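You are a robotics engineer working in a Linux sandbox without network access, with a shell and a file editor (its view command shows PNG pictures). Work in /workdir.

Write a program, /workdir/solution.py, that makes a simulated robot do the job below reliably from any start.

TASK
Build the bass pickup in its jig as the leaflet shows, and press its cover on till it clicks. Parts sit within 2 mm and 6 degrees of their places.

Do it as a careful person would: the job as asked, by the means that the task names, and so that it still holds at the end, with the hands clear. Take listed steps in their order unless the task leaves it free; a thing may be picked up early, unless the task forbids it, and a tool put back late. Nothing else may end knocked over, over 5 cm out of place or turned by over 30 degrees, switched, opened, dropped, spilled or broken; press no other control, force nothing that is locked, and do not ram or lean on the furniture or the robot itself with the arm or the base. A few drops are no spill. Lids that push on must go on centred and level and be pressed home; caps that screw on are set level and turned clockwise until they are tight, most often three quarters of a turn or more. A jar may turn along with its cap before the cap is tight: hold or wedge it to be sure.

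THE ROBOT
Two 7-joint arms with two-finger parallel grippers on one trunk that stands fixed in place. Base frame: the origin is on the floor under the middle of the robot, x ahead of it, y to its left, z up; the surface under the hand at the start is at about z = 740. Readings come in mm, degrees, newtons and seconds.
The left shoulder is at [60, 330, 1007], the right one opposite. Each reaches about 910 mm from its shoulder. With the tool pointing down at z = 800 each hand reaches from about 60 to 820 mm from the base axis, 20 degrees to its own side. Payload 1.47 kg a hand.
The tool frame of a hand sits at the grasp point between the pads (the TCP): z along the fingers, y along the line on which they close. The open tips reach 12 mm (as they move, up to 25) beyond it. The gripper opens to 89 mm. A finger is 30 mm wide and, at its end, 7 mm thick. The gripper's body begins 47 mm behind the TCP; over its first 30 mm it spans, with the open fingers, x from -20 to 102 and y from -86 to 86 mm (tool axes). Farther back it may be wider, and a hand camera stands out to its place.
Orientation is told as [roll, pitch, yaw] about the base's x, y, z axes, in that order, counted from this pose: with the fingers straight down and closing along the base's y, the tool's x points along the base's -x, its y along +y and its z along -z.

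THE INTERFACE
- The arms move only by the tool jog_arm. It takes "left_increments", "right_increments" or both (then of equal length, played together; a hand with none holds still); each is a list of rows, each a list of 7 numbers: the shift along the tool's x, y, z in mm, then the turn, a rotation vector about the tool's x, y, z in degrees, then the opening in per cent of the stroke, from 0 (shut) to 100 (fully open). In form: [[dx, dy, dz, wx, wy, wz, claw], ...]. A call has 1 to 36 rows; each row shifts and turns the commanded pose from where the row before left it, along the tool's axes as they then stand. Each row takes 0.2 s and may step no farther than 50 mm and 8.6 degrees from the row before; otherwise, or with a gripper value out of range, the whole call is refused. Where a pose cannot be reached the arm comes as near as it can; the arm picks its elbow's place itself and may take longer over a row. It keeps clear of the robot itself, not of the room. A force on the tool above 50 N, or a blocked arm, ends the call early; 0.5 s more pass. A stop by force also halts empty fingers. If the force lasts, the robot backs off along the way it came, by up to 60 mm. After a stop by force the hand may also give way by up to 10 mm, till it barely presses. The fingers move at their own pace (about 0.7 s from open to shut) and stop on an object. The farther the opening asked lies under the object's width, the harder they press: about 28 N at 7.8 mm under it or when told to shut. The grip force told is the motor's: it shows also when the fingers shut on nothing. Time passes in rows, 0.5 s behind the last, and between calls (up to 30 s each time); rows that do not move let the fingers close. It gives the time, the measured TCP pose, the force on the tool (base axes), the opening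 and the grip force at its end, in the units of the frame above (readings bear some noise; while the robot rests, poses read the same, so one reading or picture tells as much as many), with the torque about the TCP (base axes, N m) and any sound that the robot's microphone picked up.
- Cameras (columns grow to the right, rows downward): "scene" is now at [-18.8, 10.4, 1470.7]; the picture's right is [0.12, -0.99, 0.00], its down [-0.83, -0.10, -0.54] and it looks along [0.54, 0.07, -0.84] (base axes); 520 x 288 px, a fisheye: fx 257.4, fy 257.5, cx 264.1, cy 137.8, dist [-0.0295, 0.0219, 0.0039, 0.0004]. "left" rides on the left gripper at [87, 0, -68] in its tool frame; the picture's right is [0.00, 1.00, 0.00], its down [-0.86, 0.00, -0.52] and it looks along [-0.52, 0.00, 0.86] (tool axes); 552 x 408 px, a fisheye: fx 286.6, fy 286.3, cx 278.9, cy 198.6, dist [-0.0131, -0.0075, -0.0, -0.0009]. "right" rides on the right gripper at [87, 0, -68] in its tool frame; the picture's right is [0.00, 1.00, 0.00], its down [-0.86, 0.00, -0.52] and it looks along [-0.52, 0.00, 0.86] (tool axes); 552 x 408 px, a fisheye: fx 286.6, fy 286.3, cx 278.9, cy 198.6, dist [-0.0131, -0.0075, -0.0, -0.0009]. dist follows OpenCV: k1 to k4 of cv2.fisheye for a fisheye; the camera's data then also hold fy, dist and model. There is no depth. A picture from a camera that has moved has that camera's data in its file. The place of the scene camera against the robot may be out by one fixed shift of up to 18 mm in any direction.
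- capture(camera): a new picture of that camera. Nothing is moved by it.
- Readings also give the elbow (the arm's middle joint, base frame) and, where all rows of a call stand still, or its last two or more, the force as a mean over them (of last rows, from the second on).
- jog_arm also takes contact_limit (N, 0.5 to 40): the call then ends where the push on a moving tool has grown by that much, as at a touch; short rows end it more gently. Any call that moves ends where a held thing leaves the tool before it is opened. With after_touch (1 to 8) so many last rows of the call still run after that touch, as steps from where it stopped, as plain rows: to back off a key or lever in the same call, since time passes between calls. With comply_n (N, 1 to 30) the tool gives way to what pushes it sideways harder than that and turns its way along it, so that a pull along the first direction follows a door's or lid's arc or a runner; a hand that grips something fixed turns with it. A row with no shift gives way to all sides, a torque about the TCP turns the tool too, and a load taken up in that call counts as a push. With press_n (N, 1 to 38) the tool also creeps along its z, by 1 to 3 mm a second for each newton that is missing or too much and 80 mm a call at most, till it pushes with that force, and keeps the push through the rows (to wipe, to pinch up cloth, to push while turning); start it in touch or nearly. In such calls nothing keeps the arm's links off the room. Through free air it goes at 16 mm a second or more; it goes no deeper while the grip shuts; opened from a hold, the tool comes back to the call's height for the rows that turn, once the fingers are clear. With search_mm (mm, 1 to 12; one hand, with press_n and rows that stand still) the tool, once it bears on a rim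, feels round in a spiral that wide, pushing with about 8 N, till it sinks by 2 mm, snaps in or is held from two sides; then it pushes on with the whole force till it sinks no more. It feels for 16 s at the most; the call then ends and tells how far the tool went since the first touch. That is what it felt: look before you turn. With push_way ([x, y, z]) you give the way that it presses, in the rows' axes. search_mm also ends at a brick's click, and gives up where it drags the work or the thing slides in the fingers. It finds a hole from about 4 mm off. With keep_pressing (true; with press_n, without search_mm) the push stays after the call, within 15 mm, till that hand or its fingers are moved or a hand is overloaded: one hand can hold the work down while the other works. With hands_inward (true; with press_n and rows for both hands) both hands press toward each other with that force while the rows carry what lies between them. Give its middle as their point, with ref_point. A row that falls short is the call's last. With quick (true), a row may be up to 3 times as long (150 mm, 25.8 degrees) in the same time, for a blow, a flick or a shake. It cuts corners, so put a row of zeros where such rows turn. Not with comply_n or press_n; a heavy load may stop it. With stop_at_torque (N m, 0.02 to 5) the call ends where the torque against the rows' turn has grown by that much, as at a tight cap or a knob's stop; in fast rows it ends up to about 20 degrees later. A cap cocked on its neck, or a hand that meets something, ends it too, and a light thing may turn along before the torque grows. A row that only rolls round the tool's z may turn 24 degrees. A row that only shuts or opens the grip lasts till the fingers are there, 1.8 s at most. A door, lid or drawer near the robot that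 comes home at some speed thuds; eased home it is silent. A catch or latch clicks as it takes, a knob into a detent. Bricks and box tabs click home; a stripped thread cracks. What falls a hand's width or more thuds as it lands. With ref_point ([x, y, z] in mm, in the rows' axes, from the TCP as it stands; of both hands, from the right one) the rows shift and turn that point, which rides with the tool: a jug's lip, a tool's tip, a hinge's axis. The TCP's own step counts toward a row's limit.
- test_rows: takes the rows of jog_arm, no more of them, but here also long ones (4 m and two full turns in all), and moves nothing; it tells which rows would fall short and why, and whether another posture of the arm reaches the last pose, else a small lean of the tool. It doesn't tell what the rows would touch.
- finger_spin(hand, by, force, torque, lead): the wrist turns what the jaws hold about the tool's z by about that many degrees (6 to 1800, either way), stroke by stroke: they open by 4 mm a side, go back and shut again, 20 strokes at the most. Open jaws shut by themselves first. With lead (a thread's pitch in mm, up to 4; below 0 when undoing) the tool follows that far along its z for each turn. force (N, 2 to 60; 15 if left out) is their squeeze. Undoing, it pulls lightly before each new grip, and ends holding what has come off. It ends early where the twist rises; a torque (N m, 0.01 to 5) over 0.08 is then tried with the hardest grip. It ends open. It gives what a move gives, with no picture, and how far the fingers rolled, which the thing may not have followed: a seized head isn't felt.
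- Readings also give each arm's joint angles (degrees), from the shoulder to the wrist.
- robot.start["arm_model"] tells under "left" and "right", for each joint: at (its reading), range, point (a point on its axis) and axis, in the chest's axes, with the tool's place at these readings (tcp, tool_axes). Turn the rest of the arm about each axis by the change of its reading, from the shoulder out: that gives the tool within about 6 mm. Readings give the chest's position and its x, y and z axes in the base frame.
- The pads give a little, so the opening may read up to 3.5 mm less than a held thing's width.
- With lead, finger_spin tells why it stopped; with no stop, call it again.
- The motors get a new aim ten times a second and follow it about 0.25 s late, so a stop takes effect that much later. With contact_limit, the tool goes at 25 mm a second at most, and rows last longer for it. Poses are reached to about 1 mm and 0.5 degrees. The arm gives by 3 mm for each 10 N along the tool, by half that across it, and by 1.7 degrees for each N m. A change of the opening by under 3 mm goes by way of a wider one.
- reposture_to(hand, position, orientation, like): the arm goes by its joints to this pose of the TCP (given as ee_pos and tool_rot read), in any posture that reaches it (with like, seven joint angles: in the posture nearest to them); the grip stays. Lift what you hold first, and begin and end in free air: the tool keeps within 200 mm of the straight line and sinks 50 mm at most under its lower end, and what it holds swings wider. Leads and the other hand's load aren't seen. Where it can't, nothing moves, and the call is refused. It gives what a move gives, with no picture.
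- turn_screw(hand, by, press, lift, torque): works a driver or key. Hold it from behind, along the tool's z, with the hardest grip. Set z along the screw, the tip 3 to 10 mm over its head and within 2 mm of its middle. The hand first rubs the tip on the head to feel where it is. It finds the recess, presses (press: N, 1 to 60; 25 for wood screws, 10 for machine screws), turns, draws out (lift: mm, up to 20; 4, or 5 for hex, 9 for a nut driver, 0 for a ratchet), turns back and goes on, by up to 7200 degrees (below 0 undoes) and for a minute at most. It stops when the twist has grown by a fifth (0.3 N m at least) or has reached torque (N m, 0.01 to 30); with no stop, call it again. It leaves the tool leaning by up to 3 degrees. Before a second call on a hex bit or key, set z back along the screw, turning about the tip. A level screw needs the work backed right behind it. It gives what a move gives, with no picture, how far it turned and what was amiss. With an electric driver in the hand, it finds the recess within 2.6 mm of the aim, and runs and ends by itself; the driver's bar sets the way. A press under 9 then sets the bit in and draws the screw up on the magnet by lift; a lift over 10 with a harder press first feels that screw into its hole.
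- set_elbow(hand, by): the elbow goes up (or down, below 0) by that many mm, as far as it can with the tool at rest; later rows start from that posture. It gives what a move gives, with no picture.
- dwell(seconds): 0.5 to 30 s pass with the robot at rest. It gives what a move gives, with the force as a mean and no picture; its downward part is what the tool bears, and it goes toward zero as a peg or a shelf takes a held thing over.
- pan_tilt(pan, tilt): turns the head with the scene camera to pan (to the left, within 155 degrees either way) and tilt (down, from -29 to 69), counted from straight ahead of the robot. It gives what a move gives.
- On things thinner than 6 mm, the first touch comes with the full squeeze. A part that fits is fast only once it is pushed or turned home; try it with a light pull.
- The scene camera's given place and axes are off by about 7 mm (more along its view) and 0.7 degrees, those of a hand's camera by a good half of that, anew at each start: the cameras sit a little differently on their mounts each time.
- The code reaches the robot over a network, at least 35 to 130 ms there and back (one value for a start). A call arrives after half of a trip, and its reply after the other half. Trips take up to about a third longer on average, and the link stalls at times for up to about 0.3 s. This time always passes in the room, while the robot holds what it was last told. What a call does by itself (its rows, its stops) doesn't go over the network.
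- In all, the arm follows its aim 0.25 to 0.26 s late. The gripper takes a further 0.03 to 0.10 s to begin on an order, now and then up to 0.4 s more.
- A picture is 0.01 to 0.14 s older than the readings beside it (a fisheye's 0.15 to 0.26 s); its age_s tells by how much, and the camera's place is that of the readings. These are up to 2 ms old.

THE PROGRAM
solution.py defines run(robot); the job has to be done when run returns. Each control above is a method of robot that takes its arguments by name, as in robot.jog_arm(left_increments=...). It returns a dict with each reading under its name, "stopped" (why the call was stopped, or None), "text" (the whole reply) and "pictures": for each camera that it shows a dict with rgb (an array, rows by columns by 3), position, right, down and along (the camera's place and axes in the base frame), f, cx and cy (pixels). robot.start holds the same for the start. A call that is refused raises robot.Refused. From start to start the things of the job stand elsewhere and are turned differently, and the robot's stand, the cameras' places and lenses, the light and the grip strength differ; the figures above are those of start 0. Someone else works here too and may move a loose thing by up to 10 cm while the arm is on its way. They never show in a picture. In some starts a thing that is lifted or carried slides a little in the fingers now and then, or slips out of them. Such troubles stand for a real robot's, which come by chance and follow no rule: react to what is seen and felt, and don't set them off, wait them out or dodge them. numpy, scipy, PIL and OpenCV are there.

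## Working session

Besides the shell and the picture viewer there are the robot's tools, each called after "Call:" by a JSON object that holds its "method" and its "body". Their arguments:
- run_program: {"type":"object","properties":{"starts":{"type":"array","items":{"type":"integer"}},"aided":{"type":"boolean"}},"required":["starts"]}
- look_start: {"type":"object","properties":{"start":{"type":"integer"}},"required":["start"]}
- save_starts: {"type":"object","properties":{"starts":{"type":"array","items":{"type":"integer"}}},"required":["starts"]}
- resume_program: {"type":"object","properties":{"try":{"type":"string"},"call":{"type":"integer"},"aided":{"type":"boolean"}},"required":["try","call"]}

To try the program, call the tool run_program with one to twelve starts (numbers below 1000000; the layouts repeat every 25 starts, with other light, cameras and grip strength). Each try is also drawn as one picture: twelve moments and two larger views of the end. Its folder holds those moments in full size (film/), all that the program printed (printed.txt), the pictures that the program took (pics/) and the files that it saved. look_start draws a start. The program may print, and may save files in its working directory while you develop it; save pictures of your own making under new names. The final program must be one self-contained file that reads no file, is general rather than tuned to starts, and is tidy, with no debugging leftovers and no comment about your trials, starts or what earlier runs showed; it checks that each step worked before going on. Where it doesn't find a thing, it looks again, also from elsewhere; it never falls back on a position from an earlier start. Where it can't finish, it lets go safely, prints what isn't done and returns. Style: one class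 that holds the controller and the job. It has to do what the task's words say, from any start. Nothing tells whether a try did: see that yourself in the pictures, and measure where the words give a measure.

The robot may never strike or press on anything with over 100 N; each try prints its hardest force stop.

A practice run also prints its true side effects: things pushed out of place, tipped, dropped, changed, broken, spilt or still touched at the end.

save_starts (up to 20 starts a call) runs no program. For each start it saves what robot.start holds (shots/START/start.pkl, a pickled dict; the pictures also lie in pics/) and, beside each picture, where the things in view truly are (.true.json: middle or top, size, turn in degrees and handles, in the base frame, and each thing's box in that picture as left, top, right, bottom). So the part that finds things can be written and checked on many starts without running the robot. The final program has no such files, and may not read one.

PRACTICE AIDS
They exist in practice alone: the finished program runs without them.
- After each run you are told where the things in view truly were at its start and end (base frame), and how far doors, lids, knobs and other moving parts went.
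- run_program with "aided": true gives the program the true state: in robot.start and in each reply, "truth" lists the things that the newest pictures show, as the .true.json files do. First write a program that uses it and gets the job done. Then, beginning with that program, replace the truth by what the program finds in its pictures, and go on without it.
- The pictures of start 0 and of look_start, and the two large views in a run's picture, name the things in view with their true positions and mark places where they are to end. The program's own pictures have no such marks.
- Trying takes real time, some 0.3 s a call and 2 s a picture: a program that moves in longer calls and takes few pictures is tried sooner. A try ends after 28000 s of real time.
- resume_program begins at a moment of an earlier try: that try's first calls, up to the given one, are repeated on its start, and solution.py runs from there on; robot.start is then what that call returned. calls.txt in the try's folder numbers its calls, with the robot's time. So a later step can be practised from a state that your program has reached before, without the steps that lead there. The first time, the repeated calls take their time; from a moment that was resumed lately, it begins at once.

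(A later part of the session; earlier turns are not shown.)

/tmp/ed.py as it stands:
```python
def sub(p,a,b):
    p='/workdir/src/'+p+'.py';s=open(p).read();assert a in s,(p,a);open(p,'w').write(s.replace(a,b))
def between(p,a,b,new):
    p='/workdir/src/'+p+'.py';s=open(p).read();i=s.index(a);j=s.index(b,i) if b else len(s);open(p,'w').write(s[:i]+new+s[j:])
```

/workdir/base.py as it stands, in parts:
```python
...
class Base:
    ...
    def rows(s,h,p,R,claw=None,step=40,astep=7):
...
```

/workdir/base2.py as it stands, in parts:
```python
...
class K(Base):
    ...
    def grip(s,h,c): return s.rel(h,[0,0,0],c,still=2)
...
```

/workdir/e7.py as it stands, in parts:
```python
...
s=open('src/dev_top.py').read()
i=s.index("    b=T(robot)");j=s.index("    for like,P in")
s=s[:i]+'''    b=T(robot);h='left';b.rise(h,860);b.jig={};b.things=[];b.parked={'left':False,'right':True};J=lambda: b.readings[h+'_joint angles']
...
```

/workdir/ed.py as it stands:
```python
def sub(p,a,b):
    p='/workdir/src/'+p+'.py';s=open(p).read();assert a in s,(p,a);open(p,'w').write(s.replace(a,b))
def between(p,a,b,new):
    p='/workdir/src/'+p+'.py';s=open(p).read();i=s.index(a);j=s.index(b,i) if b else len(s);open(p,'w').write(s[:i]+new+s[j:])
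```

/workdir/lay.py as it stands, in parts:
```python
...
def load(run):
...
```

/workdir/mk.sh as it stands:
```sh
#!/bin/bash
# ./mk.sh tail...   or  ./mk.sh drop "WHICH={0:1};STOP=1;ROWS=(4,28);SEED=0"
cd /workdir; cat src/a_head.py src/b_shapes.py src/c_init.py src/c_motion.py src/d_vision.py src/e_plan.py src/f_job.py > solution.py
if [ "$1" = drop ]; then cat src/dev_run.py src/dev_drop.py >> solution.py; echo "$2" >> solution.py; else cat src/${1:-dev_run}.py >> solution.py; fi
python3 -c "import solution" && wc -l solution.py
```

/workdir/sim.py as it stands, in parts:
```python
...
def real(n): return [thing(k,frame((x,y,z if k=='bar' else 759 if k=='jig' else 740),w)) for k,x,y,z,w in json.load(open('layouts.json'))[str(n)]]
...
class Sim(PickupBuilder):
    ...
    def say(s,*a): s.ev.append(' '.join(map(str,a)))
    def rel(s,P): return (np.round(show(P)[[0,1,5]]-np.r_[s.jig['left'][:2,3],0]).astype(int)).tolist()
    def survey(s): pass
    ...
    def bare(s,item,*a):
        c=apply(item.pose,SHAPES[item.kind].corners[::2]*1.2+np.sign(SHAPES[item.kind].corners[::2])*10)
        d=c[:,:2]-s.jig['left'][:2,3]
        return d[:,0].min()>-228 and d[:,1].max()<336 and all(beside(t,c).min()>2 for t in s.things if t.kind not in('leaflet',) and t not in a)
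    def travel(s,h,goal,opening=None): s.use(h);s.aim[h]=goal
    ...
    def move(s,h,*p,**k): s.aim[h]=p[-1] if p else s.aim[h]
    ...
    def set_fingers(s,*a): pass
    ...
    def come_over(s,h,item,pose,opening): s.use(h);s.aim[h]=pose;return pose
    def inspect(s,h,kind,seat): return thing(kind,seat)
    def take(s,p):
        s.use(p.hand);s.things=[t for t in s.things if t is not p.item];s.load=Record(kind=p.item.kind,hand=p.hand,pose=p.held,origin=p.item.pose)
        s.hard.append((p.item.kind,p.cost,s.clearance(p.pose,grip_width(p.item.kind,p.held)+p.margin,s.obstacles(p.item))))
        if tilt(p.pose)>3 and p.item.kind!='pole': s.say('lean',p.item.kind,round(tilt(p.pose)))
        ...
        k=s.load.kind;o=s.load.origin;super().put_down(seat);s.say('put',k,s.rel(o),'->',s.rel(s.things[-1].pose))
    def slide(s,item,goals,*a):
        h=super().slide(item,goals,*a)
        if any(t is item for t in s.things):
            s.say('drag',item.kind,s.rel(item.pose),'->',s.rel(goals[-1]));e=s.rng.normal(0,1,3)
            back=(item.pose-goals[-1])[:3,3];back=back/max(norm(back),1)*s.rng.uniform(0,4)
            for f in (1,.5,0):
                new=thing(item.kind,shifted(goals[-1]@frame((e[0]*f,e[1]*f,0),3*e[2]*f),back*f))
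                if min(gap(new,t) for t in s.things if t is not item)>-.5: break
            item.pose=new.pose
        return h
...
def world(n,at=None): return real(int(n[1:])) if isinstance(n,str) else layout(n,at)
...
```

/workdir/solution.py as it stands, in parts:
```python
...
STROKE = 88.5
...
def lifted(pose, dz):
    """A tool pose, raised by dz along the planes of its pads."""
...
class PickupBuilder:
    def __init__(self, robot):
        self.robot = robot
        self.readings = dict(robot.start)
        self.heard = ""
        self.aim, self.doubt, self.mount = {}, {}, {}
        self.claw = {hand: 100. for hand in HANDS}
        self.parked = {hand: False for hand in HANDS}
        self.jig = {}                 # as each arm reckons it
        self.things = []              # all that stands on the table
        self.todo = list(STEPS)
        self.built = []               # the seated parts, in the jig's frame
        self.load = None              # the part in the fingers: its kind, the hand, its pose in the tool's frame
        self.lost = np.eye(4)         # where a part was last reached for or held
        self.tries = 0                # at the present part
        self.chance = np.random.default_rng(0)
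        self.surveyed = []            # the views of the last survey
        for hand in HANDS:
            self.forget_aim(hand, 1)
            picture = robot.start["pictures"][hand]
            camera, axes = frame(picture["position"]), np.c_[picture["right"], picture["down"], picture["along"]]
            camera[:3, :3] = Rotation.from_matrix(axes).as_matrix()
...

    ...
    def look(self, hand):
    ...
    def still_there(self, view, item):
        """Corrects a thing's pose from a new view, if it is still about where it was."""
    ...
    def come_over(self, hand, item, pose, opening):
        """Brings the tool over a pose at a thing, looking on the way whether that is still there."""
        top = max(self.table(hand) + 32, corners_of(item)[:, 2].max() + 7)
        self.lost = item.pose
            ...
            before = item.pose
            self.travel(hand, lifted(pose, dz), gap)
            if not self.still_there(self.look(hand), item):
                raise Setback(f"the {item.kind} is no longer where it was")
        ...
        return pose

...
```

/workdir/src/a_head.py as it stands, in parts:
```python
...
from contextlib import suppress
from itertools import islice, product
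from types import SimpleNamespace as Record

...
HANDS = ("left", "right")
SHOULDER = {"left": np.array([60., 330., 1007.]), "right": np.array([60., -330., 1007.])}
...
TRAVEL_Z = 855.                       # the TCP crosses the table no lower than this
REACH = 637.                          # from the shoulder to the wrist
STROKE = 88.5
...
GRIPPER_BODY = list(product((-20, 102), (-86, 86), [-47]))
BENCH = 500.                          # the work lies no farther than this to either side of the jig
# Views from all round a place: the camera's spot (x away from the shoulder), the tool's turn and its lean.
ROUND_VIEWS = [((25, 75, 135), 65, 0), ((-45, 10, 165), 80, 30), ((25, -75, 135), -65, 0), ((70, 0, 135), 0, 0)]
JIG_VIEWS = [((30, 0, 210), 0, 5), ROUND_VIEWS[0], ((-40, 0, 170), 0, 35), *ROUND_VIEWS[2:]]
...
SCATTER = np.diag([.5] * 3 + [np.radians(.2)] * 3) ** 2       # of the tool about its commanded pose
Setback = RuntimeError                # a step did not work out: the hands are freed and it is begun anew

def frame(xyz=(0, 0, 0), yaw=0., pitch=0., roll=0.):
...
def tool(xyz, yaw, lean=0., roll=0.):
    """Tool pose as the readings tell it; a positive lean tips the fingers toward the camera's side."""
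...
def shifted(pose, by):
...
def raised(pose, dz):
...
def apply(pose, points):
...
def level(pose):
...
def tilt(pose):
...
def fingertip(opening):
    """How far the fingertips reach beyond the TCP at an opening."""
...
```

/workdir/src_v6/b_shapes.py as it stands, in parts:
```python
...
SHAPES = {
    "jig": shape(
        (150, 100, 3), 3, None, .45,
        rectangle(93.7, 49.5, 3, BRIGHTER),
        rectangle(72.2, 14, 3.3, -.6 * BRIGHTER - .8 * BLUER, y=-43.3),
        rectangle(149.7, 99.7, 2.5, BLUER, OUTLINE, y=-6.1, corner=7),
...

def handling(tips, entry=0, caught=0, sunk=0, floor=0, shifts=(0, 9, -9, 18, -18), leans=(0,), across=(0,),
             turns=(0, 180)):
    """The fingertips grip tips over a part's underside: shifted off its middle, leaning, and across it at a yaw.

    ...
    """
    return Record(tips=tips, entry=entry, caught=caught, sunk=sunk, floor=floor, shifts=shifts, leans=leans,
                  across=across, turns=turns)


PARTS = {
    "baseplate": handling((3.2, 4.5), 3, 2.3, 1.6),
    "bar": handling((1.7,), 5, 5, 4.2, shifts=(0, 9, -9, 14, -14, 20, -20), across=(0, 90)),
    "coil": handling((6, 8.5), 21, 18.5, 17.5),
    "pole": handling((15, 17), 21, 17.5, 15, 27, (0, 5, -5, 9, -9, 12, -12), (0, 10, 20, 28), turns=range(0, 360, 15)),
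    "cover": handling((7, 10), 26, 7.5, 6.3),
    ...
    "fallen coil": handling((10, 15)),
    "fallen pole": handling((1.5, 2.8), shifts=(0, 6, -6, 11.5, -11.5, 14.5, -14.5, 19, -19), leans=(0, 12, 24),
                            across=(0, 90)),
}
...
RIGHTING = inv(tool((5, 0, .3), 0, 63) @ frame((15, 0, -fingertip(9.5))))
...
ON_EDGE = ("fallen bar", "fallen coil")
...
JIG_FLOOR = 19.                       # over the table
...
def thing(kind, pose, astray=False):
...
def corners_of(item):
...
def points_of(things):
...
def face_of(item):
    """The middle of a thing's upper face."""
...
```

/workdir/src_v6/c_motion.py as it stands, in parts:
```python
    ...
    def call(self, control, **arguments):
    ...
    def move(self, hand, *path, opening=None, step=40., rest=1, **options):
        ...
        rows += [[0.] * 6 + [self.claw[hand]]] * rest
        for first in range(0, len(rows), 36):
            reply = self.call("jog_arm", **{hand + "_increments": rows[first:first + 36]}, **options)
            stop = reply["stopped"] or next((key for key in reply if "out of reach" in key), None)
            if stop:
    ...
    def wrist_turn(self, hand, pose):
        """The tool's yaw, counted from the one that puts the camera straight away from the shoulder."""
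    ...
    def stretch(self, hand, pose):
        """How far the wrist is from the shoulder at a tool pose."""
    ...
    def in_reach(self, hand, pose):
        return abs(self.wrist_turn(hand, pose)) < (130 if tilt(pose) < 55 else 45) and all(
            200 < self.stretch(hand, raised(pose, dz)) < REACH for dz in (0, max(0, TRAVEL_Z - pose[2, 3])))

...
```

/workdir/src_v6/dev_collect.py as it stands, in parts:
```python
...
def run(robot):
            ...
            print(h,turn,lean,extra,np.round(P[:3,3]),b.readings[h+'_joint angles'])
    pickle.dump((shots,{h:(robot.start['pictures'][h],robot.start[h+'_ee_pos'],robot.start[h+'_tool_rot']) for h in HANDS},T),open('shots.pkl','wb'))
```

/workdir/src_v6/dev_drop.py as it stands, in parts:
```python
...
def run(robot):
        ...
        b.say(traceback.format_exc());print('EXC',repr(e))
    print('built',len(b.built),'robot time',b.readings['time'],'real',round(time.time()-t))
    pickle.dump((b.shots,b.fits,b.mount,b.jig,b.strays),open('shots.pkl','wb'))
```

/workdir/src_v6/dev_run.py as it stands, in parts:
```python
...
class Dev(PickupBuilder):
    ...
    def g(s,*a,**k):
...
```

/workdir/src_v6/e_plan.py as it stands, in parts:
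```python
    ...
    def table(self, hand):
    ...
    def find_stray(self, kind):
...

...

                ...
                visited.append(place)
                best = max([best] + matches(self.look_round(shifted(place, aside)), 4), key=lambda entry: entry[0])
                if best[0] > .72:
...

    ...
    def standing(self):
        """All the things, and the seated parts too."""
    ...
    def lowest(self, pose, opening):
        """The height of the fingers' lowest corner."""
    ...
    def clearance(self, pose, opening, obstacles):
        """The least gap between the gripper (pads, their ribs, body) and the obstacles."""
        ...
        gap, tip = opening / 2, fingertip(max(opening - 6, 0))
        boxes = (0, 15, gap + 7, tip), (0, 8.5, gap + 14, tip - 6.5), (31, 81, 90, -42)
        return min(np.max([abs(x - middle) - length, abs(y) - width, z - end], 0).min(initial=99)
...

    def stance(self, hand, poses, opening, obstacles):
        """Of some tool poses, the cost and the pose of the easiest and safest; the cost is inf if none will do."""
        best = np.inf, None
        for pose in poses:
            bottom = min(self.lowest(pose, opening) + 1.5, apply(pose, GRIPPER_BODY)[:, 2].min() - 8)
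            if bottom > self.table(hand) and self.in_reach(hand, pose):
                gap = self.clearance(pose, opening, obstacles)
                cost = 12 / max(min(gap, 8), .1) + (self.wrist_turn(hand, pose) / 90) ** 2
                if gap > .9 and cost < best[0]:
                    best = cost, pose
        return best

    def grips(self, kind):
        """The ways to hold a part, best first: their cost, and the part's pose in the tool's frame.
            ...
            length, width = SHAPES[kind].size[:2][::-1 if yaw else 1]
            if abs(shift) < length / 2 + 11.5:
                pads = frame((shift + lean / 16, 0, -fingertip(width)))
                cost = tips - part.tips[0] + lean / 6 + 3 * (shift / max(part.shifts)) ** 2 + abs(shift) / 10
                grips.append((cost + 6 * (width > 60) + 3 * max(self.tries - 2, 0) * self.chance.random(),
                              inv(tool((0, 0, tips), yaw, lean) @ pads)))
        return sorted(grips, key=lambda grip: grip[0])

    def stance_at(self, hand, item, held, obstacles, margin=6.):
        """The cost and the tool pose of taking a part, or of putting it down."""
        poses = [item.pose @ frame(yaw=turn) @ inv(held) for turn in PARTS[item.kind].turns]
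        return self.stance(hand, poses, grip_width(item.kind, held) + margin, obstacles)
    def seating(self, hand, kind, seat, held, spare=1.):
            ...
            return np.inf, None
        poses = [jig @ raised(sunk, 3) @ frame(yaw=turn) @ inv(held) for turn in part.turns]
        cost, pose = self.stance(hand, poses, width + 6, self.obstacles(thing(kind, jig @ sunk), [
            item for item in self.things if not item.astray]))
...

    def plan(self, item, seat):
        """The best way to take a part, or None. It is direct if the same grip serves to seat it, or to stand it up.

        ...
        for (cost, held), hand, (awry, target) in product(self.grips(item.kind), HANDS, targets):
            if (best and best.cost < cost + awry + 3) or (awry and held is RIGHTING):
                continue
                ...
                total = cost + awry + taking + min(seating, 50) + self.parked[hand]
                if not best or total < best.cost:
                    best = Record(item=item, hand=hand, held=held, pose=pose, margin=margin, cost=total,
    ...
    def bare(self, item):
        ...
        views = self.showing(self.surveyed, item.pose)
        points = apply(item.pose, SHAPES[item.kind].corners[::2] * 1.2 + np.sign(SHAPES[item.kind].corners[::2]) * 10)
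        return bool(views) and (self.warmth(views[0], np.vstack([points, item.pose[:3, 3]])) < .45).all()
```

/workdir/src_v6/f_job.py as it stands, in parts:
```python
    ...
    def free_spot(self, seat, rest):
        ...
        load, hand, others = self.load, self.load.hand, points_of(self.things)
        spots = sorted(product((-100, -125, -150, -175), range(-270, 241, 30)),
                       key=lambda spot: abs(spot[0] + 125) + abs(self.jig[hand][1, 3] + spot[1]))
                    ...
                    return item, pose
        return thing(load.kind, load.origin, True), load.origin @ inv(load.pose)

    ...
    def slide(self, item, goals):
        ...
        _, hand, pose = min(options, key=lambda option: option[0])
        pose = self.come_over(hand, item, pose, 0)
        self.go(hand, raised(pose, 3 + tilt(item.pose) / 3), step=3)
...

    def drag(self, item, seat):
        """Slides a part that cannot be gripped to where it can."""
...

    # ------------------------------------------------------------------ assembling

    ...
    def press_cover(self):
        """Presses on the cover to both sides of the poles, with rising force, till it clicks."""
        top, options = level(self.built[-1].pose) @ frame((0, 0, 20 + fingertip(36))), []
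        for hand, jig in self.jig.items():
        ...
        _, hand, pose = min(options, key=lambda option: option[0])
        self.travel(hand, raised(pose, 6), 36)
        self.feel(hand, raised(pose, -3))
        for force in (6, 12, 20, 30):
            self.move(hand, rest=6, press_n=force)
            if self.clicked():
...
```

```bash
cd /workdir; python3 - <<'E'
from ed import *
sub('a_head','from itertools import islice, product','from heapq import heappop, heappush\nfrom itertools import islice, product')
sub('a_head','REACH = 637. ','REACH = 640. ')
sub('a_head','''BENCH = 500.                          # the work lies no farther than this to either side of the jig
''','''BENCH = 500.                          # the work lies no farther than this to either side of the jig
WORK_AREA = np.array([(-180, -285), (120, 285)])      # round the jig: parts are moved about within it
''')
sub('c_motion','''            200 < self.stretch(hand, raised(pose, dz)) < REACH for dz in (0, max(0, TRAVEL_Z - pose[2, 3])))''',
'''            200 < self.stretch(hand, raised(pose, dz)) < REACH + dz / 14 for dz in (0, max(0, TRAVEL_Z - pose[2, 3])))''')
sub('b_shapes','''shifts=(0, 9, -9, 18, -18), leans=(0,), across=(0,),
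             turns=(0, 180)):''','''shifts=(0, 9, -9, 18, -18), leans=(0, 8, 15, 22, 30),
             across=(0,), turns=(0, 180)):''')
sub('b_shapes','''across=across, turns=turns)''','''across=across, turns=[frame(yaw=turn) for turn in turns])''')
sub('b_shapes','''    "pole": handling((15, 17), 21, 17.5, 15, 27, (0, 5, -5, 9, -9, 12, -12), (0, 10, 20, 28), turns=range(0, 360, 15)),''',
'''    "pole": handling((15, 17), 21, 17.5, 15, 27, (0, 5, -5, 9, -9, 12, -12), (0, 10, 20, 28, 42),
                     turns=range(0, 360, 15)),''')
sub('e_plan','item.pose @ frame(yaw=turn) @ inv(held) for turn in PARTS','item.pose @ turn @ inv(held) for turn in PARTS')
sub('e_plan','''        poses = [jig @ raised(sunk, 3) @ frame(yaw=turn) @ inv(held) for turn in part.turns]
''','''        poses = [jig @ raised(sunk, 3) @ turn @ inv(held) for turn in part.turns if tilt(held) < 36]
''')
sub('e_plan','(31, 81, 90, -42)','(31, 81, max(gap + 46, 62), -42)')
between('e_plan','''            if abs(shift) < length / 2 + 11.5:''','''        return sorted(grips''','''            cost = tips - part.tips[0] + lean / 6 + 3 * (shift / max(part.shifts)) ** 2 + abs(shift) / 10
            along, edge = 0, shift + lean / 16
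            if lean and length > 60:  # only the lower corners of the pads hold it
                along, edge, cost = 7 - shift, 13, cost + 6 + lean / 6
            if abs(shift) < length / 2 + 11.5:
                pose = frame(yaw=yaw) @ tool((along, 0, tips), 0, lean) @ frame((edge, 0, -fingertip(width)))
                grips.append((cost + 6 * (width > 60) + 3 * max(self.tries - 2, 0) * self.chance.random(), inv(pose)))
''')
between('e_plan','''        best = np.inf, None
        for pose in poses:''','''    def grips(''','''        best = np.inf, None
        for cost, pose in sorted((((self.wrist_turn(hand, pose) / 90) ** 2, pose) for pose in poses), key=first):
            if cost + 1.5 < best[0] and self.in_reach(hand, pose) and self.table(hand) < min(
                    self.lowest(pose, opening) + 1.5, apply(pose, GRIPPER_BODY)[:, 2].min() - 8):
                gap = self.clearance(pose, opening, obstacles)
                if gap > .9:
                    best = min(best, (cost + 12 / min(gap, 8), pose), key=first)
        return best

''')
sub('a_head','from types import','from operator import itemgetter\nfrom types import')
sub('a_head','''Setback = RuntimeError ''','''first = itemgetter(0)
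Setback = RuntimeError ''')
sub('e_plan','key=lambda grip: grip[0]','key=first')
sub('e_plan','key=lambda entry: entry[0]','key=first')
sub('c_motion','''        for first in range(0, len(rows), 36):
            reply = self.call("jog_arm", **{hand + "_increments": rows[first:first + 36]}, **options)''','''        for i in range(0, len(rows), 36):
            reply = self.call("jog_arm", **{hand + "_increments": rows[i:i + 36]}, **options)''')
# free spots
between('f_job','''        spots = sorted(product((-100''','''        return thing(load.kind, load.origin''','''        spots = sorted(product(*map(range, *WORK_AREA, (20, 15))),
                       key=lambda spot: 2 * abs(spot[0] + 125) + abs(self.jig[hand][1, 3] + spot[1]))
        yaws = [0] if load.kind == "pole" else (90, 45, 135, 0, 180, 68, 112, 22, 158)
        for (gap, most), (x, y), yaw in product(((35, 12), (25, 12), (12, 20), (7, 50))[load.kind not in ON_EDGE:],
                                                spots, yaws):
            item = thing(load.kind, frame(self.jig[hand][:3, 3] + (x, y, -JIG_FLOOR), yaw), "fallen" in load.kind)
            if self.room(item, others) > gap and self.bare(item):
                pose = self.stance_at(hand, thing(item.kind, item.pose @ rest), load.pose, self.obstacles(item))[1]
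                plan = pose is not None and self.plan(item, seat, most)
                if plan and (plan.direct or load.kind in ON_EDGE):
                    return item, pose
''')
sub('e_plan','''    def plan(self, item, seat):
        """The best way to take a part, or None.''','''    def plan(self, item, seat, most=np.inf):
        """The best way to take a part, or None.''')
sub('e_plan','''            if (best and best.cost < cost + awry + 3) or (awry and held is RIGHTING):''','''            if most < cost + awry + 3 or (awry and held is RIGHTING):''')
between('e_plan','''                if not best or total < best.cost:''','''        return best

    def room''','''                if total < most:
                    best = Record(item=item, hand=hand, held=held, pose=pose, margin=margin, cost=total,
                                  direct=held is RIGHTING if "fallen" in item.kind else seating < np.inf)
                    most = total
''')
sub('e_plan','''SHAPES[item.kind].corners[::2] * 1.2 + np.sign(SHAPES[item.kind].corners[::2]) * 10)''','''SHAPES[item.kind].corners[::2] + np.sign(SHAPES[item.kind].corners[::2]) * 8)''')
between('f_job','''    def slide(''','''        pose = self.come_over(hand, item, pose, 0)''','''    def finger_on(self, item, goals):
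        """The hand and the tool pose that slide a part, under the shut fingers, through some level poses, or None."""
        model, options = SHAPES[item.kind], []
        ways = [(pose - item.pose)[:3, 3] * (1, 1, 0) for pose in (item.pose, *goals)]
        others = [other for other in self.standing() if other is not item]
        obstacles = np.vstack([apply(item.pose, model.solid[model.solid[:, 2] > model.face + 5])] + [
            self.obstacles(thing(item.kind, shifted(item.pose, way)), others) - way for way in ways])
        asides = [aside for aside in (0, -5, 5, -8.5, 8.5) if abs(aside) < model.size[1] / 2 + 3.5]
        for lean, along, aside, hand in product((0, 10, 20, 28, 40), (0, -.2, .2), asides, HANDS):
            cost = lean / 5 + abs(aside) ** 2 / 25 + 20 * abs(along)
            if all(cost + 1.5 < option[0] for option in options):
                spot, tip = (along * model.size[0], aside, 2), frame((13 * (lean > 0), 0, -fingertip(0)))
                poses = [level(face_of(item)) @ tool(spot, turn, lean) @ tip for turn in range(0, 360, 15)]
                poses = [pose for pose in poses if all(self.in_reach(hand, shifted(pose, way)) for way in ways[::-2])]
                stance, pose = self.stance(hand, poses, 0, obstacles)
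                options.append((cost + stance, hand, pose))
        _, hand, pose = min(options, key=first)
        return None if pose is None else (hand, pose)

    def slide(self, item, goals):
        """Slides a part through some level poses, or as far along them as a hand can. Returns that hand."""
        while not (finger := self.finger_on(item, goals)):
            goals = goals[:len(goals) // 2]
            if not goals:
                raise Setback(f"the {item.kind} is out of the fingers' reach")
        hand, pose = finger
''')
between('f_job','''    def drag(''','''    # ------------------------------------------------------------------ assembling''','''    def way_out(self, item, seat):
        """The poses through which a part that cannot be gripped is best slid to where it can."""
        flat = raised(level(item.pose), max(corners_of(item)[:, 2].min(), self.table("left")) - item.pose[2, 3])
        others, start = points_of([other for other in self.standing() if other is not item]), item.pose
        least = min(self.room(thing(item.kind, flat), others), 4) - .5
        low, high = WORK_AREA + (self.jig["left"] - flat)[:2, 3]
        queue, seen, best, limit = [(0, np.inf, [(0, 0)])], set(), (np.inf, []), 12 if "pole" in item.kind else 70
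        while queue and queue[0][0] < limit:
            effort, before, path = heappop(queue)
            spot, item.pose = path[-1], shifted(flat, (*path[-1], 0))
            if spot in seen or not ((low.clip(max=0) <= spot) & (spot <= high.clip(min=0))).all():
                continue
            seen.add(spot)
            gap = self.room(item, others)
            if gap > least:
                plan = self.plan(item, seat, best[0] - effort)
                cost = plan.cost if plan else np.inf
                if effort + max(cost, before) < best[0]:          # the finger goes a step farther than the part must
                    best, limit = (effort + max(cost, before), path), min(limit, effort + 8)
                for step in product((-10, 0, 10), repeat=2):
                    toil = norm(step) / 14 * (1 + 8 / np.clip(gap, 2, 20) + self.chance.random() * (self.tries > 3))
                    heappush(queue, (effort + toil, cost, path + [(spot[0] + step[0], spot[1] + step[1])]))
        item.pose = start
        return [shifted(flat, (*spot, 0)) for spot in best[1][1:]]

    def drag(self, item, seat):
        goals = self.way_out(item, seat)
        if not goals:
            raise Setback(f"the {item.kind} cannot be slid to where it can be gripped")
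        self.slide(item, goals[:10])
        self.survey()

''')
between('f_job','''        top, options = level(self.built[-1]''','''        self.travel(hand, raised(pose, 6), 36)''','''        top, options = level(face_of(self.built[-1])), []
        for (hand, jig), lean in product(self.jig.items(), (0, 10, 20, 30)):
            tip = frame((13 * (lean > 0), 0, -fingertip(36)))
            poses = [jig @ top @ tool((0, 0, 0), turn, lean) @ tip for turn in (0, 180)]
            cost, pose = self.stance(hand, poses, 36, self.obstacles(thing("cover", jig), self.things))
            options.append((cost + lean + self.parked[hand], hand, pose))
        _, hand, pose = min(options, key=first)
''')
sub('f_job','self.move(hand, rest=6, press_n=force)','self.move(hand, rest=6, press_n=force, push_way=(-pose[2, :3]).tolist())')
E
./mk.sh; sed -i 's/corners\[::2\]\*1.2+np.sign(SHAPES\[item.kind\].corners\[::2\])\*10/corners[::2]+np.sign(SHAPES[item.kind].corners[::2])*8/; s/beside(t,c).min()>2/beside(t,c).min()>5/' sim.py; time OMP_NUM_THREADS=1 timeout 570 python3 sim.py real
```

```text
1463 solution.py
r4 ok [674, 10] 13 0s lean coil 22
r0 ok [674, 60] 13 4s drag coil [-71, -24, 85] -> [-91, 6, 85]
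r5 ok [624, 61] 13 2s drag coil [-78, -54, 101] -> [-108, -54, 101]
r13 ok [675, -38] 13 0s lean coil 8
r14 ok [674, -41] 13 0s lean coil 8
r7 ok [576, 111] 13 26s drag pole [48, -15, 0] -> [88, -15, 0]
r17 ok [624, 61] 13 3s drag coil [-70, -60, 82] -> [-100, -60, 82]
r21 ok [674, 12] 13 3s lean coil 15
r22 ok [676, -40] 13 5s lean baseplate 15 | drag coil [105, -48, 89] -> [85, -88, 89] | lean coil 15
ok 24 of 24 time 3 max 27 Counter({'lean coil': 5, 'drag coil': 4, 'drag pole': 1, 'lean baseplate': 1})
real	0m43.135s
user	1m19.920s
sys	0m1.276s
```

```bash
cd /workdir; python3 - <<'E'
from ed import *
sub('f_job','''        queue, seen, best, limit = [(0, np.inf, [(0, 0)])], set(), (np.inf, []), 12 if "pole" in item.kind else 70
''','''        stride, limit = (5, 16) if "pole" in item.kind else (10, 70)
        queue, seen, best = [(0, np.inf, [(0, 0)])], set(), (np.inf, [])
''')
sub('f_job','''                for step in product((-10, 0, 10), repeat=2):
                    toil = norm(step) / 14 * (1 + 8 / np.clip(gap, 2, 20) + self.chance.random() * (self.tries > 3))
                    heappush(queue, (effort + toil, cost, path + [(spot[0] + step[0], spot[1] + step[1])]))
''','''                for x, y in product((-1, 0, 1), repeat=2):
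                    toil = np.hypot(x, y) * (.7 + 5 / np.clip(gap, 2, 20) + self.chance.random() * (self.tries > 3))
                    heappush(queue, (effort + toil, cost, path + [(spot[0] + stride * x, spot[1] + stride * y)]))
''')
sub('b_shapes','leans=(0, 12, 24),\n                            across','leans=(0, 12, 24, 38),\n                            across')
E
./mk.sh; awk 'length>120' src/[a-f]_*.py; time OMP_NUM_THREADS=1 timeout 570 python3 sim.py 0 120
```

```text
1464 solution.py
18 FAIL [625, -40] 11 186s lean coil 15 | ! the pole is out of the fingers' reach [[152, 166, 168]]
25 FAIL [625, 110] 11 180s lean baseplate 15 | ! the pole is out of the fingers' reach [[134, -272, 49]]
54 FAIL [625, -40] 11 131s ! the pole is out of the fingers' reach [[152, -230, 133]]
102 FAIL [625, 10] 11 148s lean coil 8 | ! the pole is out of the fingers' reach [[168, 198, 76]]
real	9m30.014s
user	0m1.088s
sys	0m0.146s
```

```bash
cd /workdir; pkill -f sim.py; cat > t12.py <<'E'
from sim import *
for n,xy in ((18,(152,166)),(25,(134,-272)),(54,(152,-230)),(102,(168,198))):
    T=world(n);b=Sim(T);J=T[0].pose[:2,3];it=min(T,key=lambda t:norm(t.pose[:2,3]-J-xy));L=T[2]
    print(n,J,'leaflet',b.rel(L.pose),'in leaflet frame',apply(inv(L.pose),it.pose[:3,3]),[round(norm(it.pose[:2,3]-s[:2])) for s in SHOULDER.values()])
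    O=b.obstacles(it)
    for lean in (0,20,28,42,50):
      best=[]
      for h in HANDS:
        for sh in (0,12,-12):
          for turn in range(0,360,15):
            P=it.pose@tool((0,0,15),turn,lean)@frame((sh+lean/16,0,-fingertip(9.5)))
            if b.in_reach(h,P): best.append((round(b.clearance(P,15.5,O),1),h,sh,turn))
      print('  ',lean,max(best,default=None))
E
OMP_NUM_THREADS=1 python3 t12.py
```

```text
18 [625. -40.] leaflet [131, -87, -73] in leaflet frame [-235.86   94.82    0.  ] [745, 849]
   0 None
   20 (np.float64(-30.6), 'left', -12, 300)
   28 (np.float64(-19.1), 'left', -12, 285)
   42 (np.float64(-0.2), 'left', -12, 285)
   50 (np.float64(12.6), 'left', -12, 285)
25 [625. 110.] leaflet [126, -26, -100] in leaflet frame [240.86  50.07   0.  ] [855, 719]
   0 (np.float64(-12.2), 'right', 12, 30)
   20 (np.float64(-35.3), 'right', -12, 195)
   28 (np.float64(-22.0), 'right', -12, 195)
   42 (np.float64(-2.6), 'right', -12, 195)
   50 (np.float64(10.1), 'right', -12, 195)
54 [625. -40.] leaflet [117, 19, -98] in leaflet frame [242.37  67.56   0.  ] [935, 720]
   0 (np.float64(-23.1), 'right', 12, 285)
   20 (np.float64(-33.6), 'right', -12, 135)
   28 (np.float64(-23.3), 'right', -12, 120)
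   42 (np.float64(-3.7), 'right', -12, 120)
   50 (np.float64(1.6), 'right', 0, 120)
102 [625.  10.] leaflet [166, -41, -81] in leaflet frame [-235.91   39.86    0.  ] [743, 909]
   0 None
   20 (np.float64(-35.3), 'left', -12, 60)
   28 (np.float64(-22.0), 'left', -12, 60)
   42 (np.float64(-2.7), 'left', -12, 60)
   50 (np.float64(10.1), 'left', -12, 60)
```

```bash
cd /workdir; python3 - <<'E'
from ed import *
sub('b_shapes','(0, 10, 20, 28, 42)','(0, 10, 20, 28, 40, 50)')
sub('f_job','product((0, 10, 20, 28, 40),','product((0, 10, 20, 28, 40, 50),')
from sim import *
out=[]
for n in range(24):
    T=real(n);L=[t for t in T if t.kind=='leaflet'][0]
    out+=[(n,t.kind,*apply(inv(L.pose),t.pose[:3,3])[:2].round().astype(int).tolist()) for t in T if t.kind in PARTS and apply(inv(L.pose),t.pose[:3,3])[1]>-32]
print(out)
E
./mk.sh; time OMP_NUM_THREADS=1 timeout 570 python3 sim.py 100 220
```

```text
[(2, 'pole', 275, 39), (6, 'pole', 261, -31), (7, 'pole', 340, -28), (12, 'coil', -299, -5), (12, 'pole', -104, -31), (14, 'pole', 240, -23), (18, 'pole', 283, -2), (19, 'cover', 420, 19), (20, 'pole', 57, -29)]
1464 solution.py
ok 120 of 120 time 4 max 42 Counter({'lean coil': 65, 'lean cover': 39, 'lean baseplate': 16, 'drag coil': 9, 'put pole': 8, 'lean bar': 8, 'drag cover': 4, 'put baseplate': 3, 'drag pole': 1, 'put cover': 1, 'drag baseplate': 1})
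real	3m56.704s
user	7m28.685s
sys	0m4.251s
```

```bash
cd /workdir; python3 - <<'E'
from ed import *
sub('f_job','''            self.travel(hand, lifted(pose, dz), gap)
            if not self.still_there''','''            if dz != TRAVEL_Z - pose[2, 3]:
                pass
            self.travel(hand, lifted(pose, dz), gap)
            if not self.still_there''')
between('f_job','''        top = max(self.table(hand) + 32''','''    def take(''','''        def corrected(pose):
            before = item.pose
            if not self.still_there(self.look(hand), item):
                raise Setback(f"the {item.kind} is no longer where it was")
            return level(item.pose) @ inv(level(before)) @ pose

        top = max(self.table(hand) + 32, corners_of(item)[:, 2].max() + 7)
        self.lost = item.pose
        self.travel(hand, lifted(pose, TRAVEL_Z - pose[2, 3]), STROKE)
        pose = corrected(pose)
        self.set_fingers(hand, opening)
        self.travel(hand, lifted(pose, top - self.lowest(pose, opening)))
        return corrected(pose)

''')
E
cat > src/dev_lean.py <<'E'
class Lean(Dev):
    """forces leaning grips"""
    def __init__(s,robot):
        super().__init__(robot);k=int(abs(robot.start['pictures']['scene']['position'][0]*10+robot.start['pictures']['scene']['position'][1]*10))
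        s.lean=(8,15,22,30)[k%4];s.far=[40,50];s.say('LEAN',s.lean);print('lean',s.lean)
    def grips(s,kind):
        G=super().grips(kind)
        if kind in('baseplate','bar','coil','cover') and s.tries<4: return sorted([(c+30*(abs(tilt(h)-s.lean)>1)-6-s.lean/3*(abs(tilt(h)-s.lean)<1),h) for c,h in G],key=first)
        return G
    def choose(s,items,seat):
        if items[0].kind=='pole' and s.far and not items[0].astray:
            want=s.far.pop();G=[g for g in Dev.grips(s,'pole') if abs(tilt(g[1])-want)<1];s.grips=lambda k:G
            p=s.plan(max(items,key=lambda i:i.pose[0,3]),seat);del s.grips
            if p: return p
        return super().choose(items,seat)
    def press_cover(s):
        st=s.stance;s.stance=lambda h,P,*a:(lambda r:(r[0]+100*(abs(tilt(P[0])-s.lean)>6),r[1]))(st(h,P,*a))
        try: super().press_cover()
        finally: del s.stance
def run(robot):
    b=Lean(robot);t=time.time()
    try: b.run()
    except Exception as e:
        b.say(traceback.format_exc());print('EXC',repr(e))
    print('built',len(b.built),'robot time',b.readings['time'],'real',round(time.time()-t))
    pickle.dump((b.shots,b.fits,b.mount,b.jig,b.strays),open('shots.pkl','wb'))
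E
./mk.sh; cat src/dev_lean.py >> solution.py; python3 -c "import solution"; cat lg.py; (OMP_NUM_THREADS=1 nice timeout 1500 python3 sim.py 220 420 > sim1.txt 2>&1 &)
```

```text
1468 solution.py
import sys,glob,re
def nums(s,n): return '('+','.join(str(round(float(x))) for x in re.findall(r'-?\d+\.?\d*',s)[:n])+')'
for d in sorted(glob.glob('/workdir/runs/%s*'%sys.argv[1])):
    out=[];last=None
    for l in open(d+'/log.txt'):
        t=l[:6].strip().split('.')[0];r=l[7:].strip()
        if 'INJECT' in r: out.append('\n  %s DROP %s'%(t,r.split()[2]))
        elif r.startswith('~~ NEW'):
            e='new %s%s'%(r.split()[3][:5],nums(r,5))
            if out and out[-1].startswith('new '+r.split()[3][:5]): out[-1]=e
            else: out.append(e)
        elif r.startswith('~~ GONE'): out.append('GONE '+r.split()[3]+nums(r,2))
        elif r.startswith('SETBACK'):
            e=' '.join(r.split()[3:])
            if (t,e)!=last and not('slipped' in e and any('DROP' in o for o in out[-3:])): out.append('%s !%s'%(t,e[:60]))
            last=(t,e)
        elif r.startswith('-> find_stray'): out.append('found '+(re.search(r'kind=(.*?) pose',r).group(1)+nums(r,6) if 'kind' in r else 'NOTHING'))
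        elif r.split()[:1] in (['drag'],['put_down'],['push_home'],['topple']): out.append(r.split()[0])
        elif r.startswith('-> inspect') and out and not out[-1].startswith('SEATED'): out.append('SEATED')
        elif r.startswith('!!') and 'left the tool' not in r and 'injected' not in r and not re.search('thud|snap|click|knock',r): out.append(t+' '+r[:110])
        elif 'Error' in l: out.append(l.strip()[:150])
    print('==',d.split('/')[-1],' '.join(out))
```

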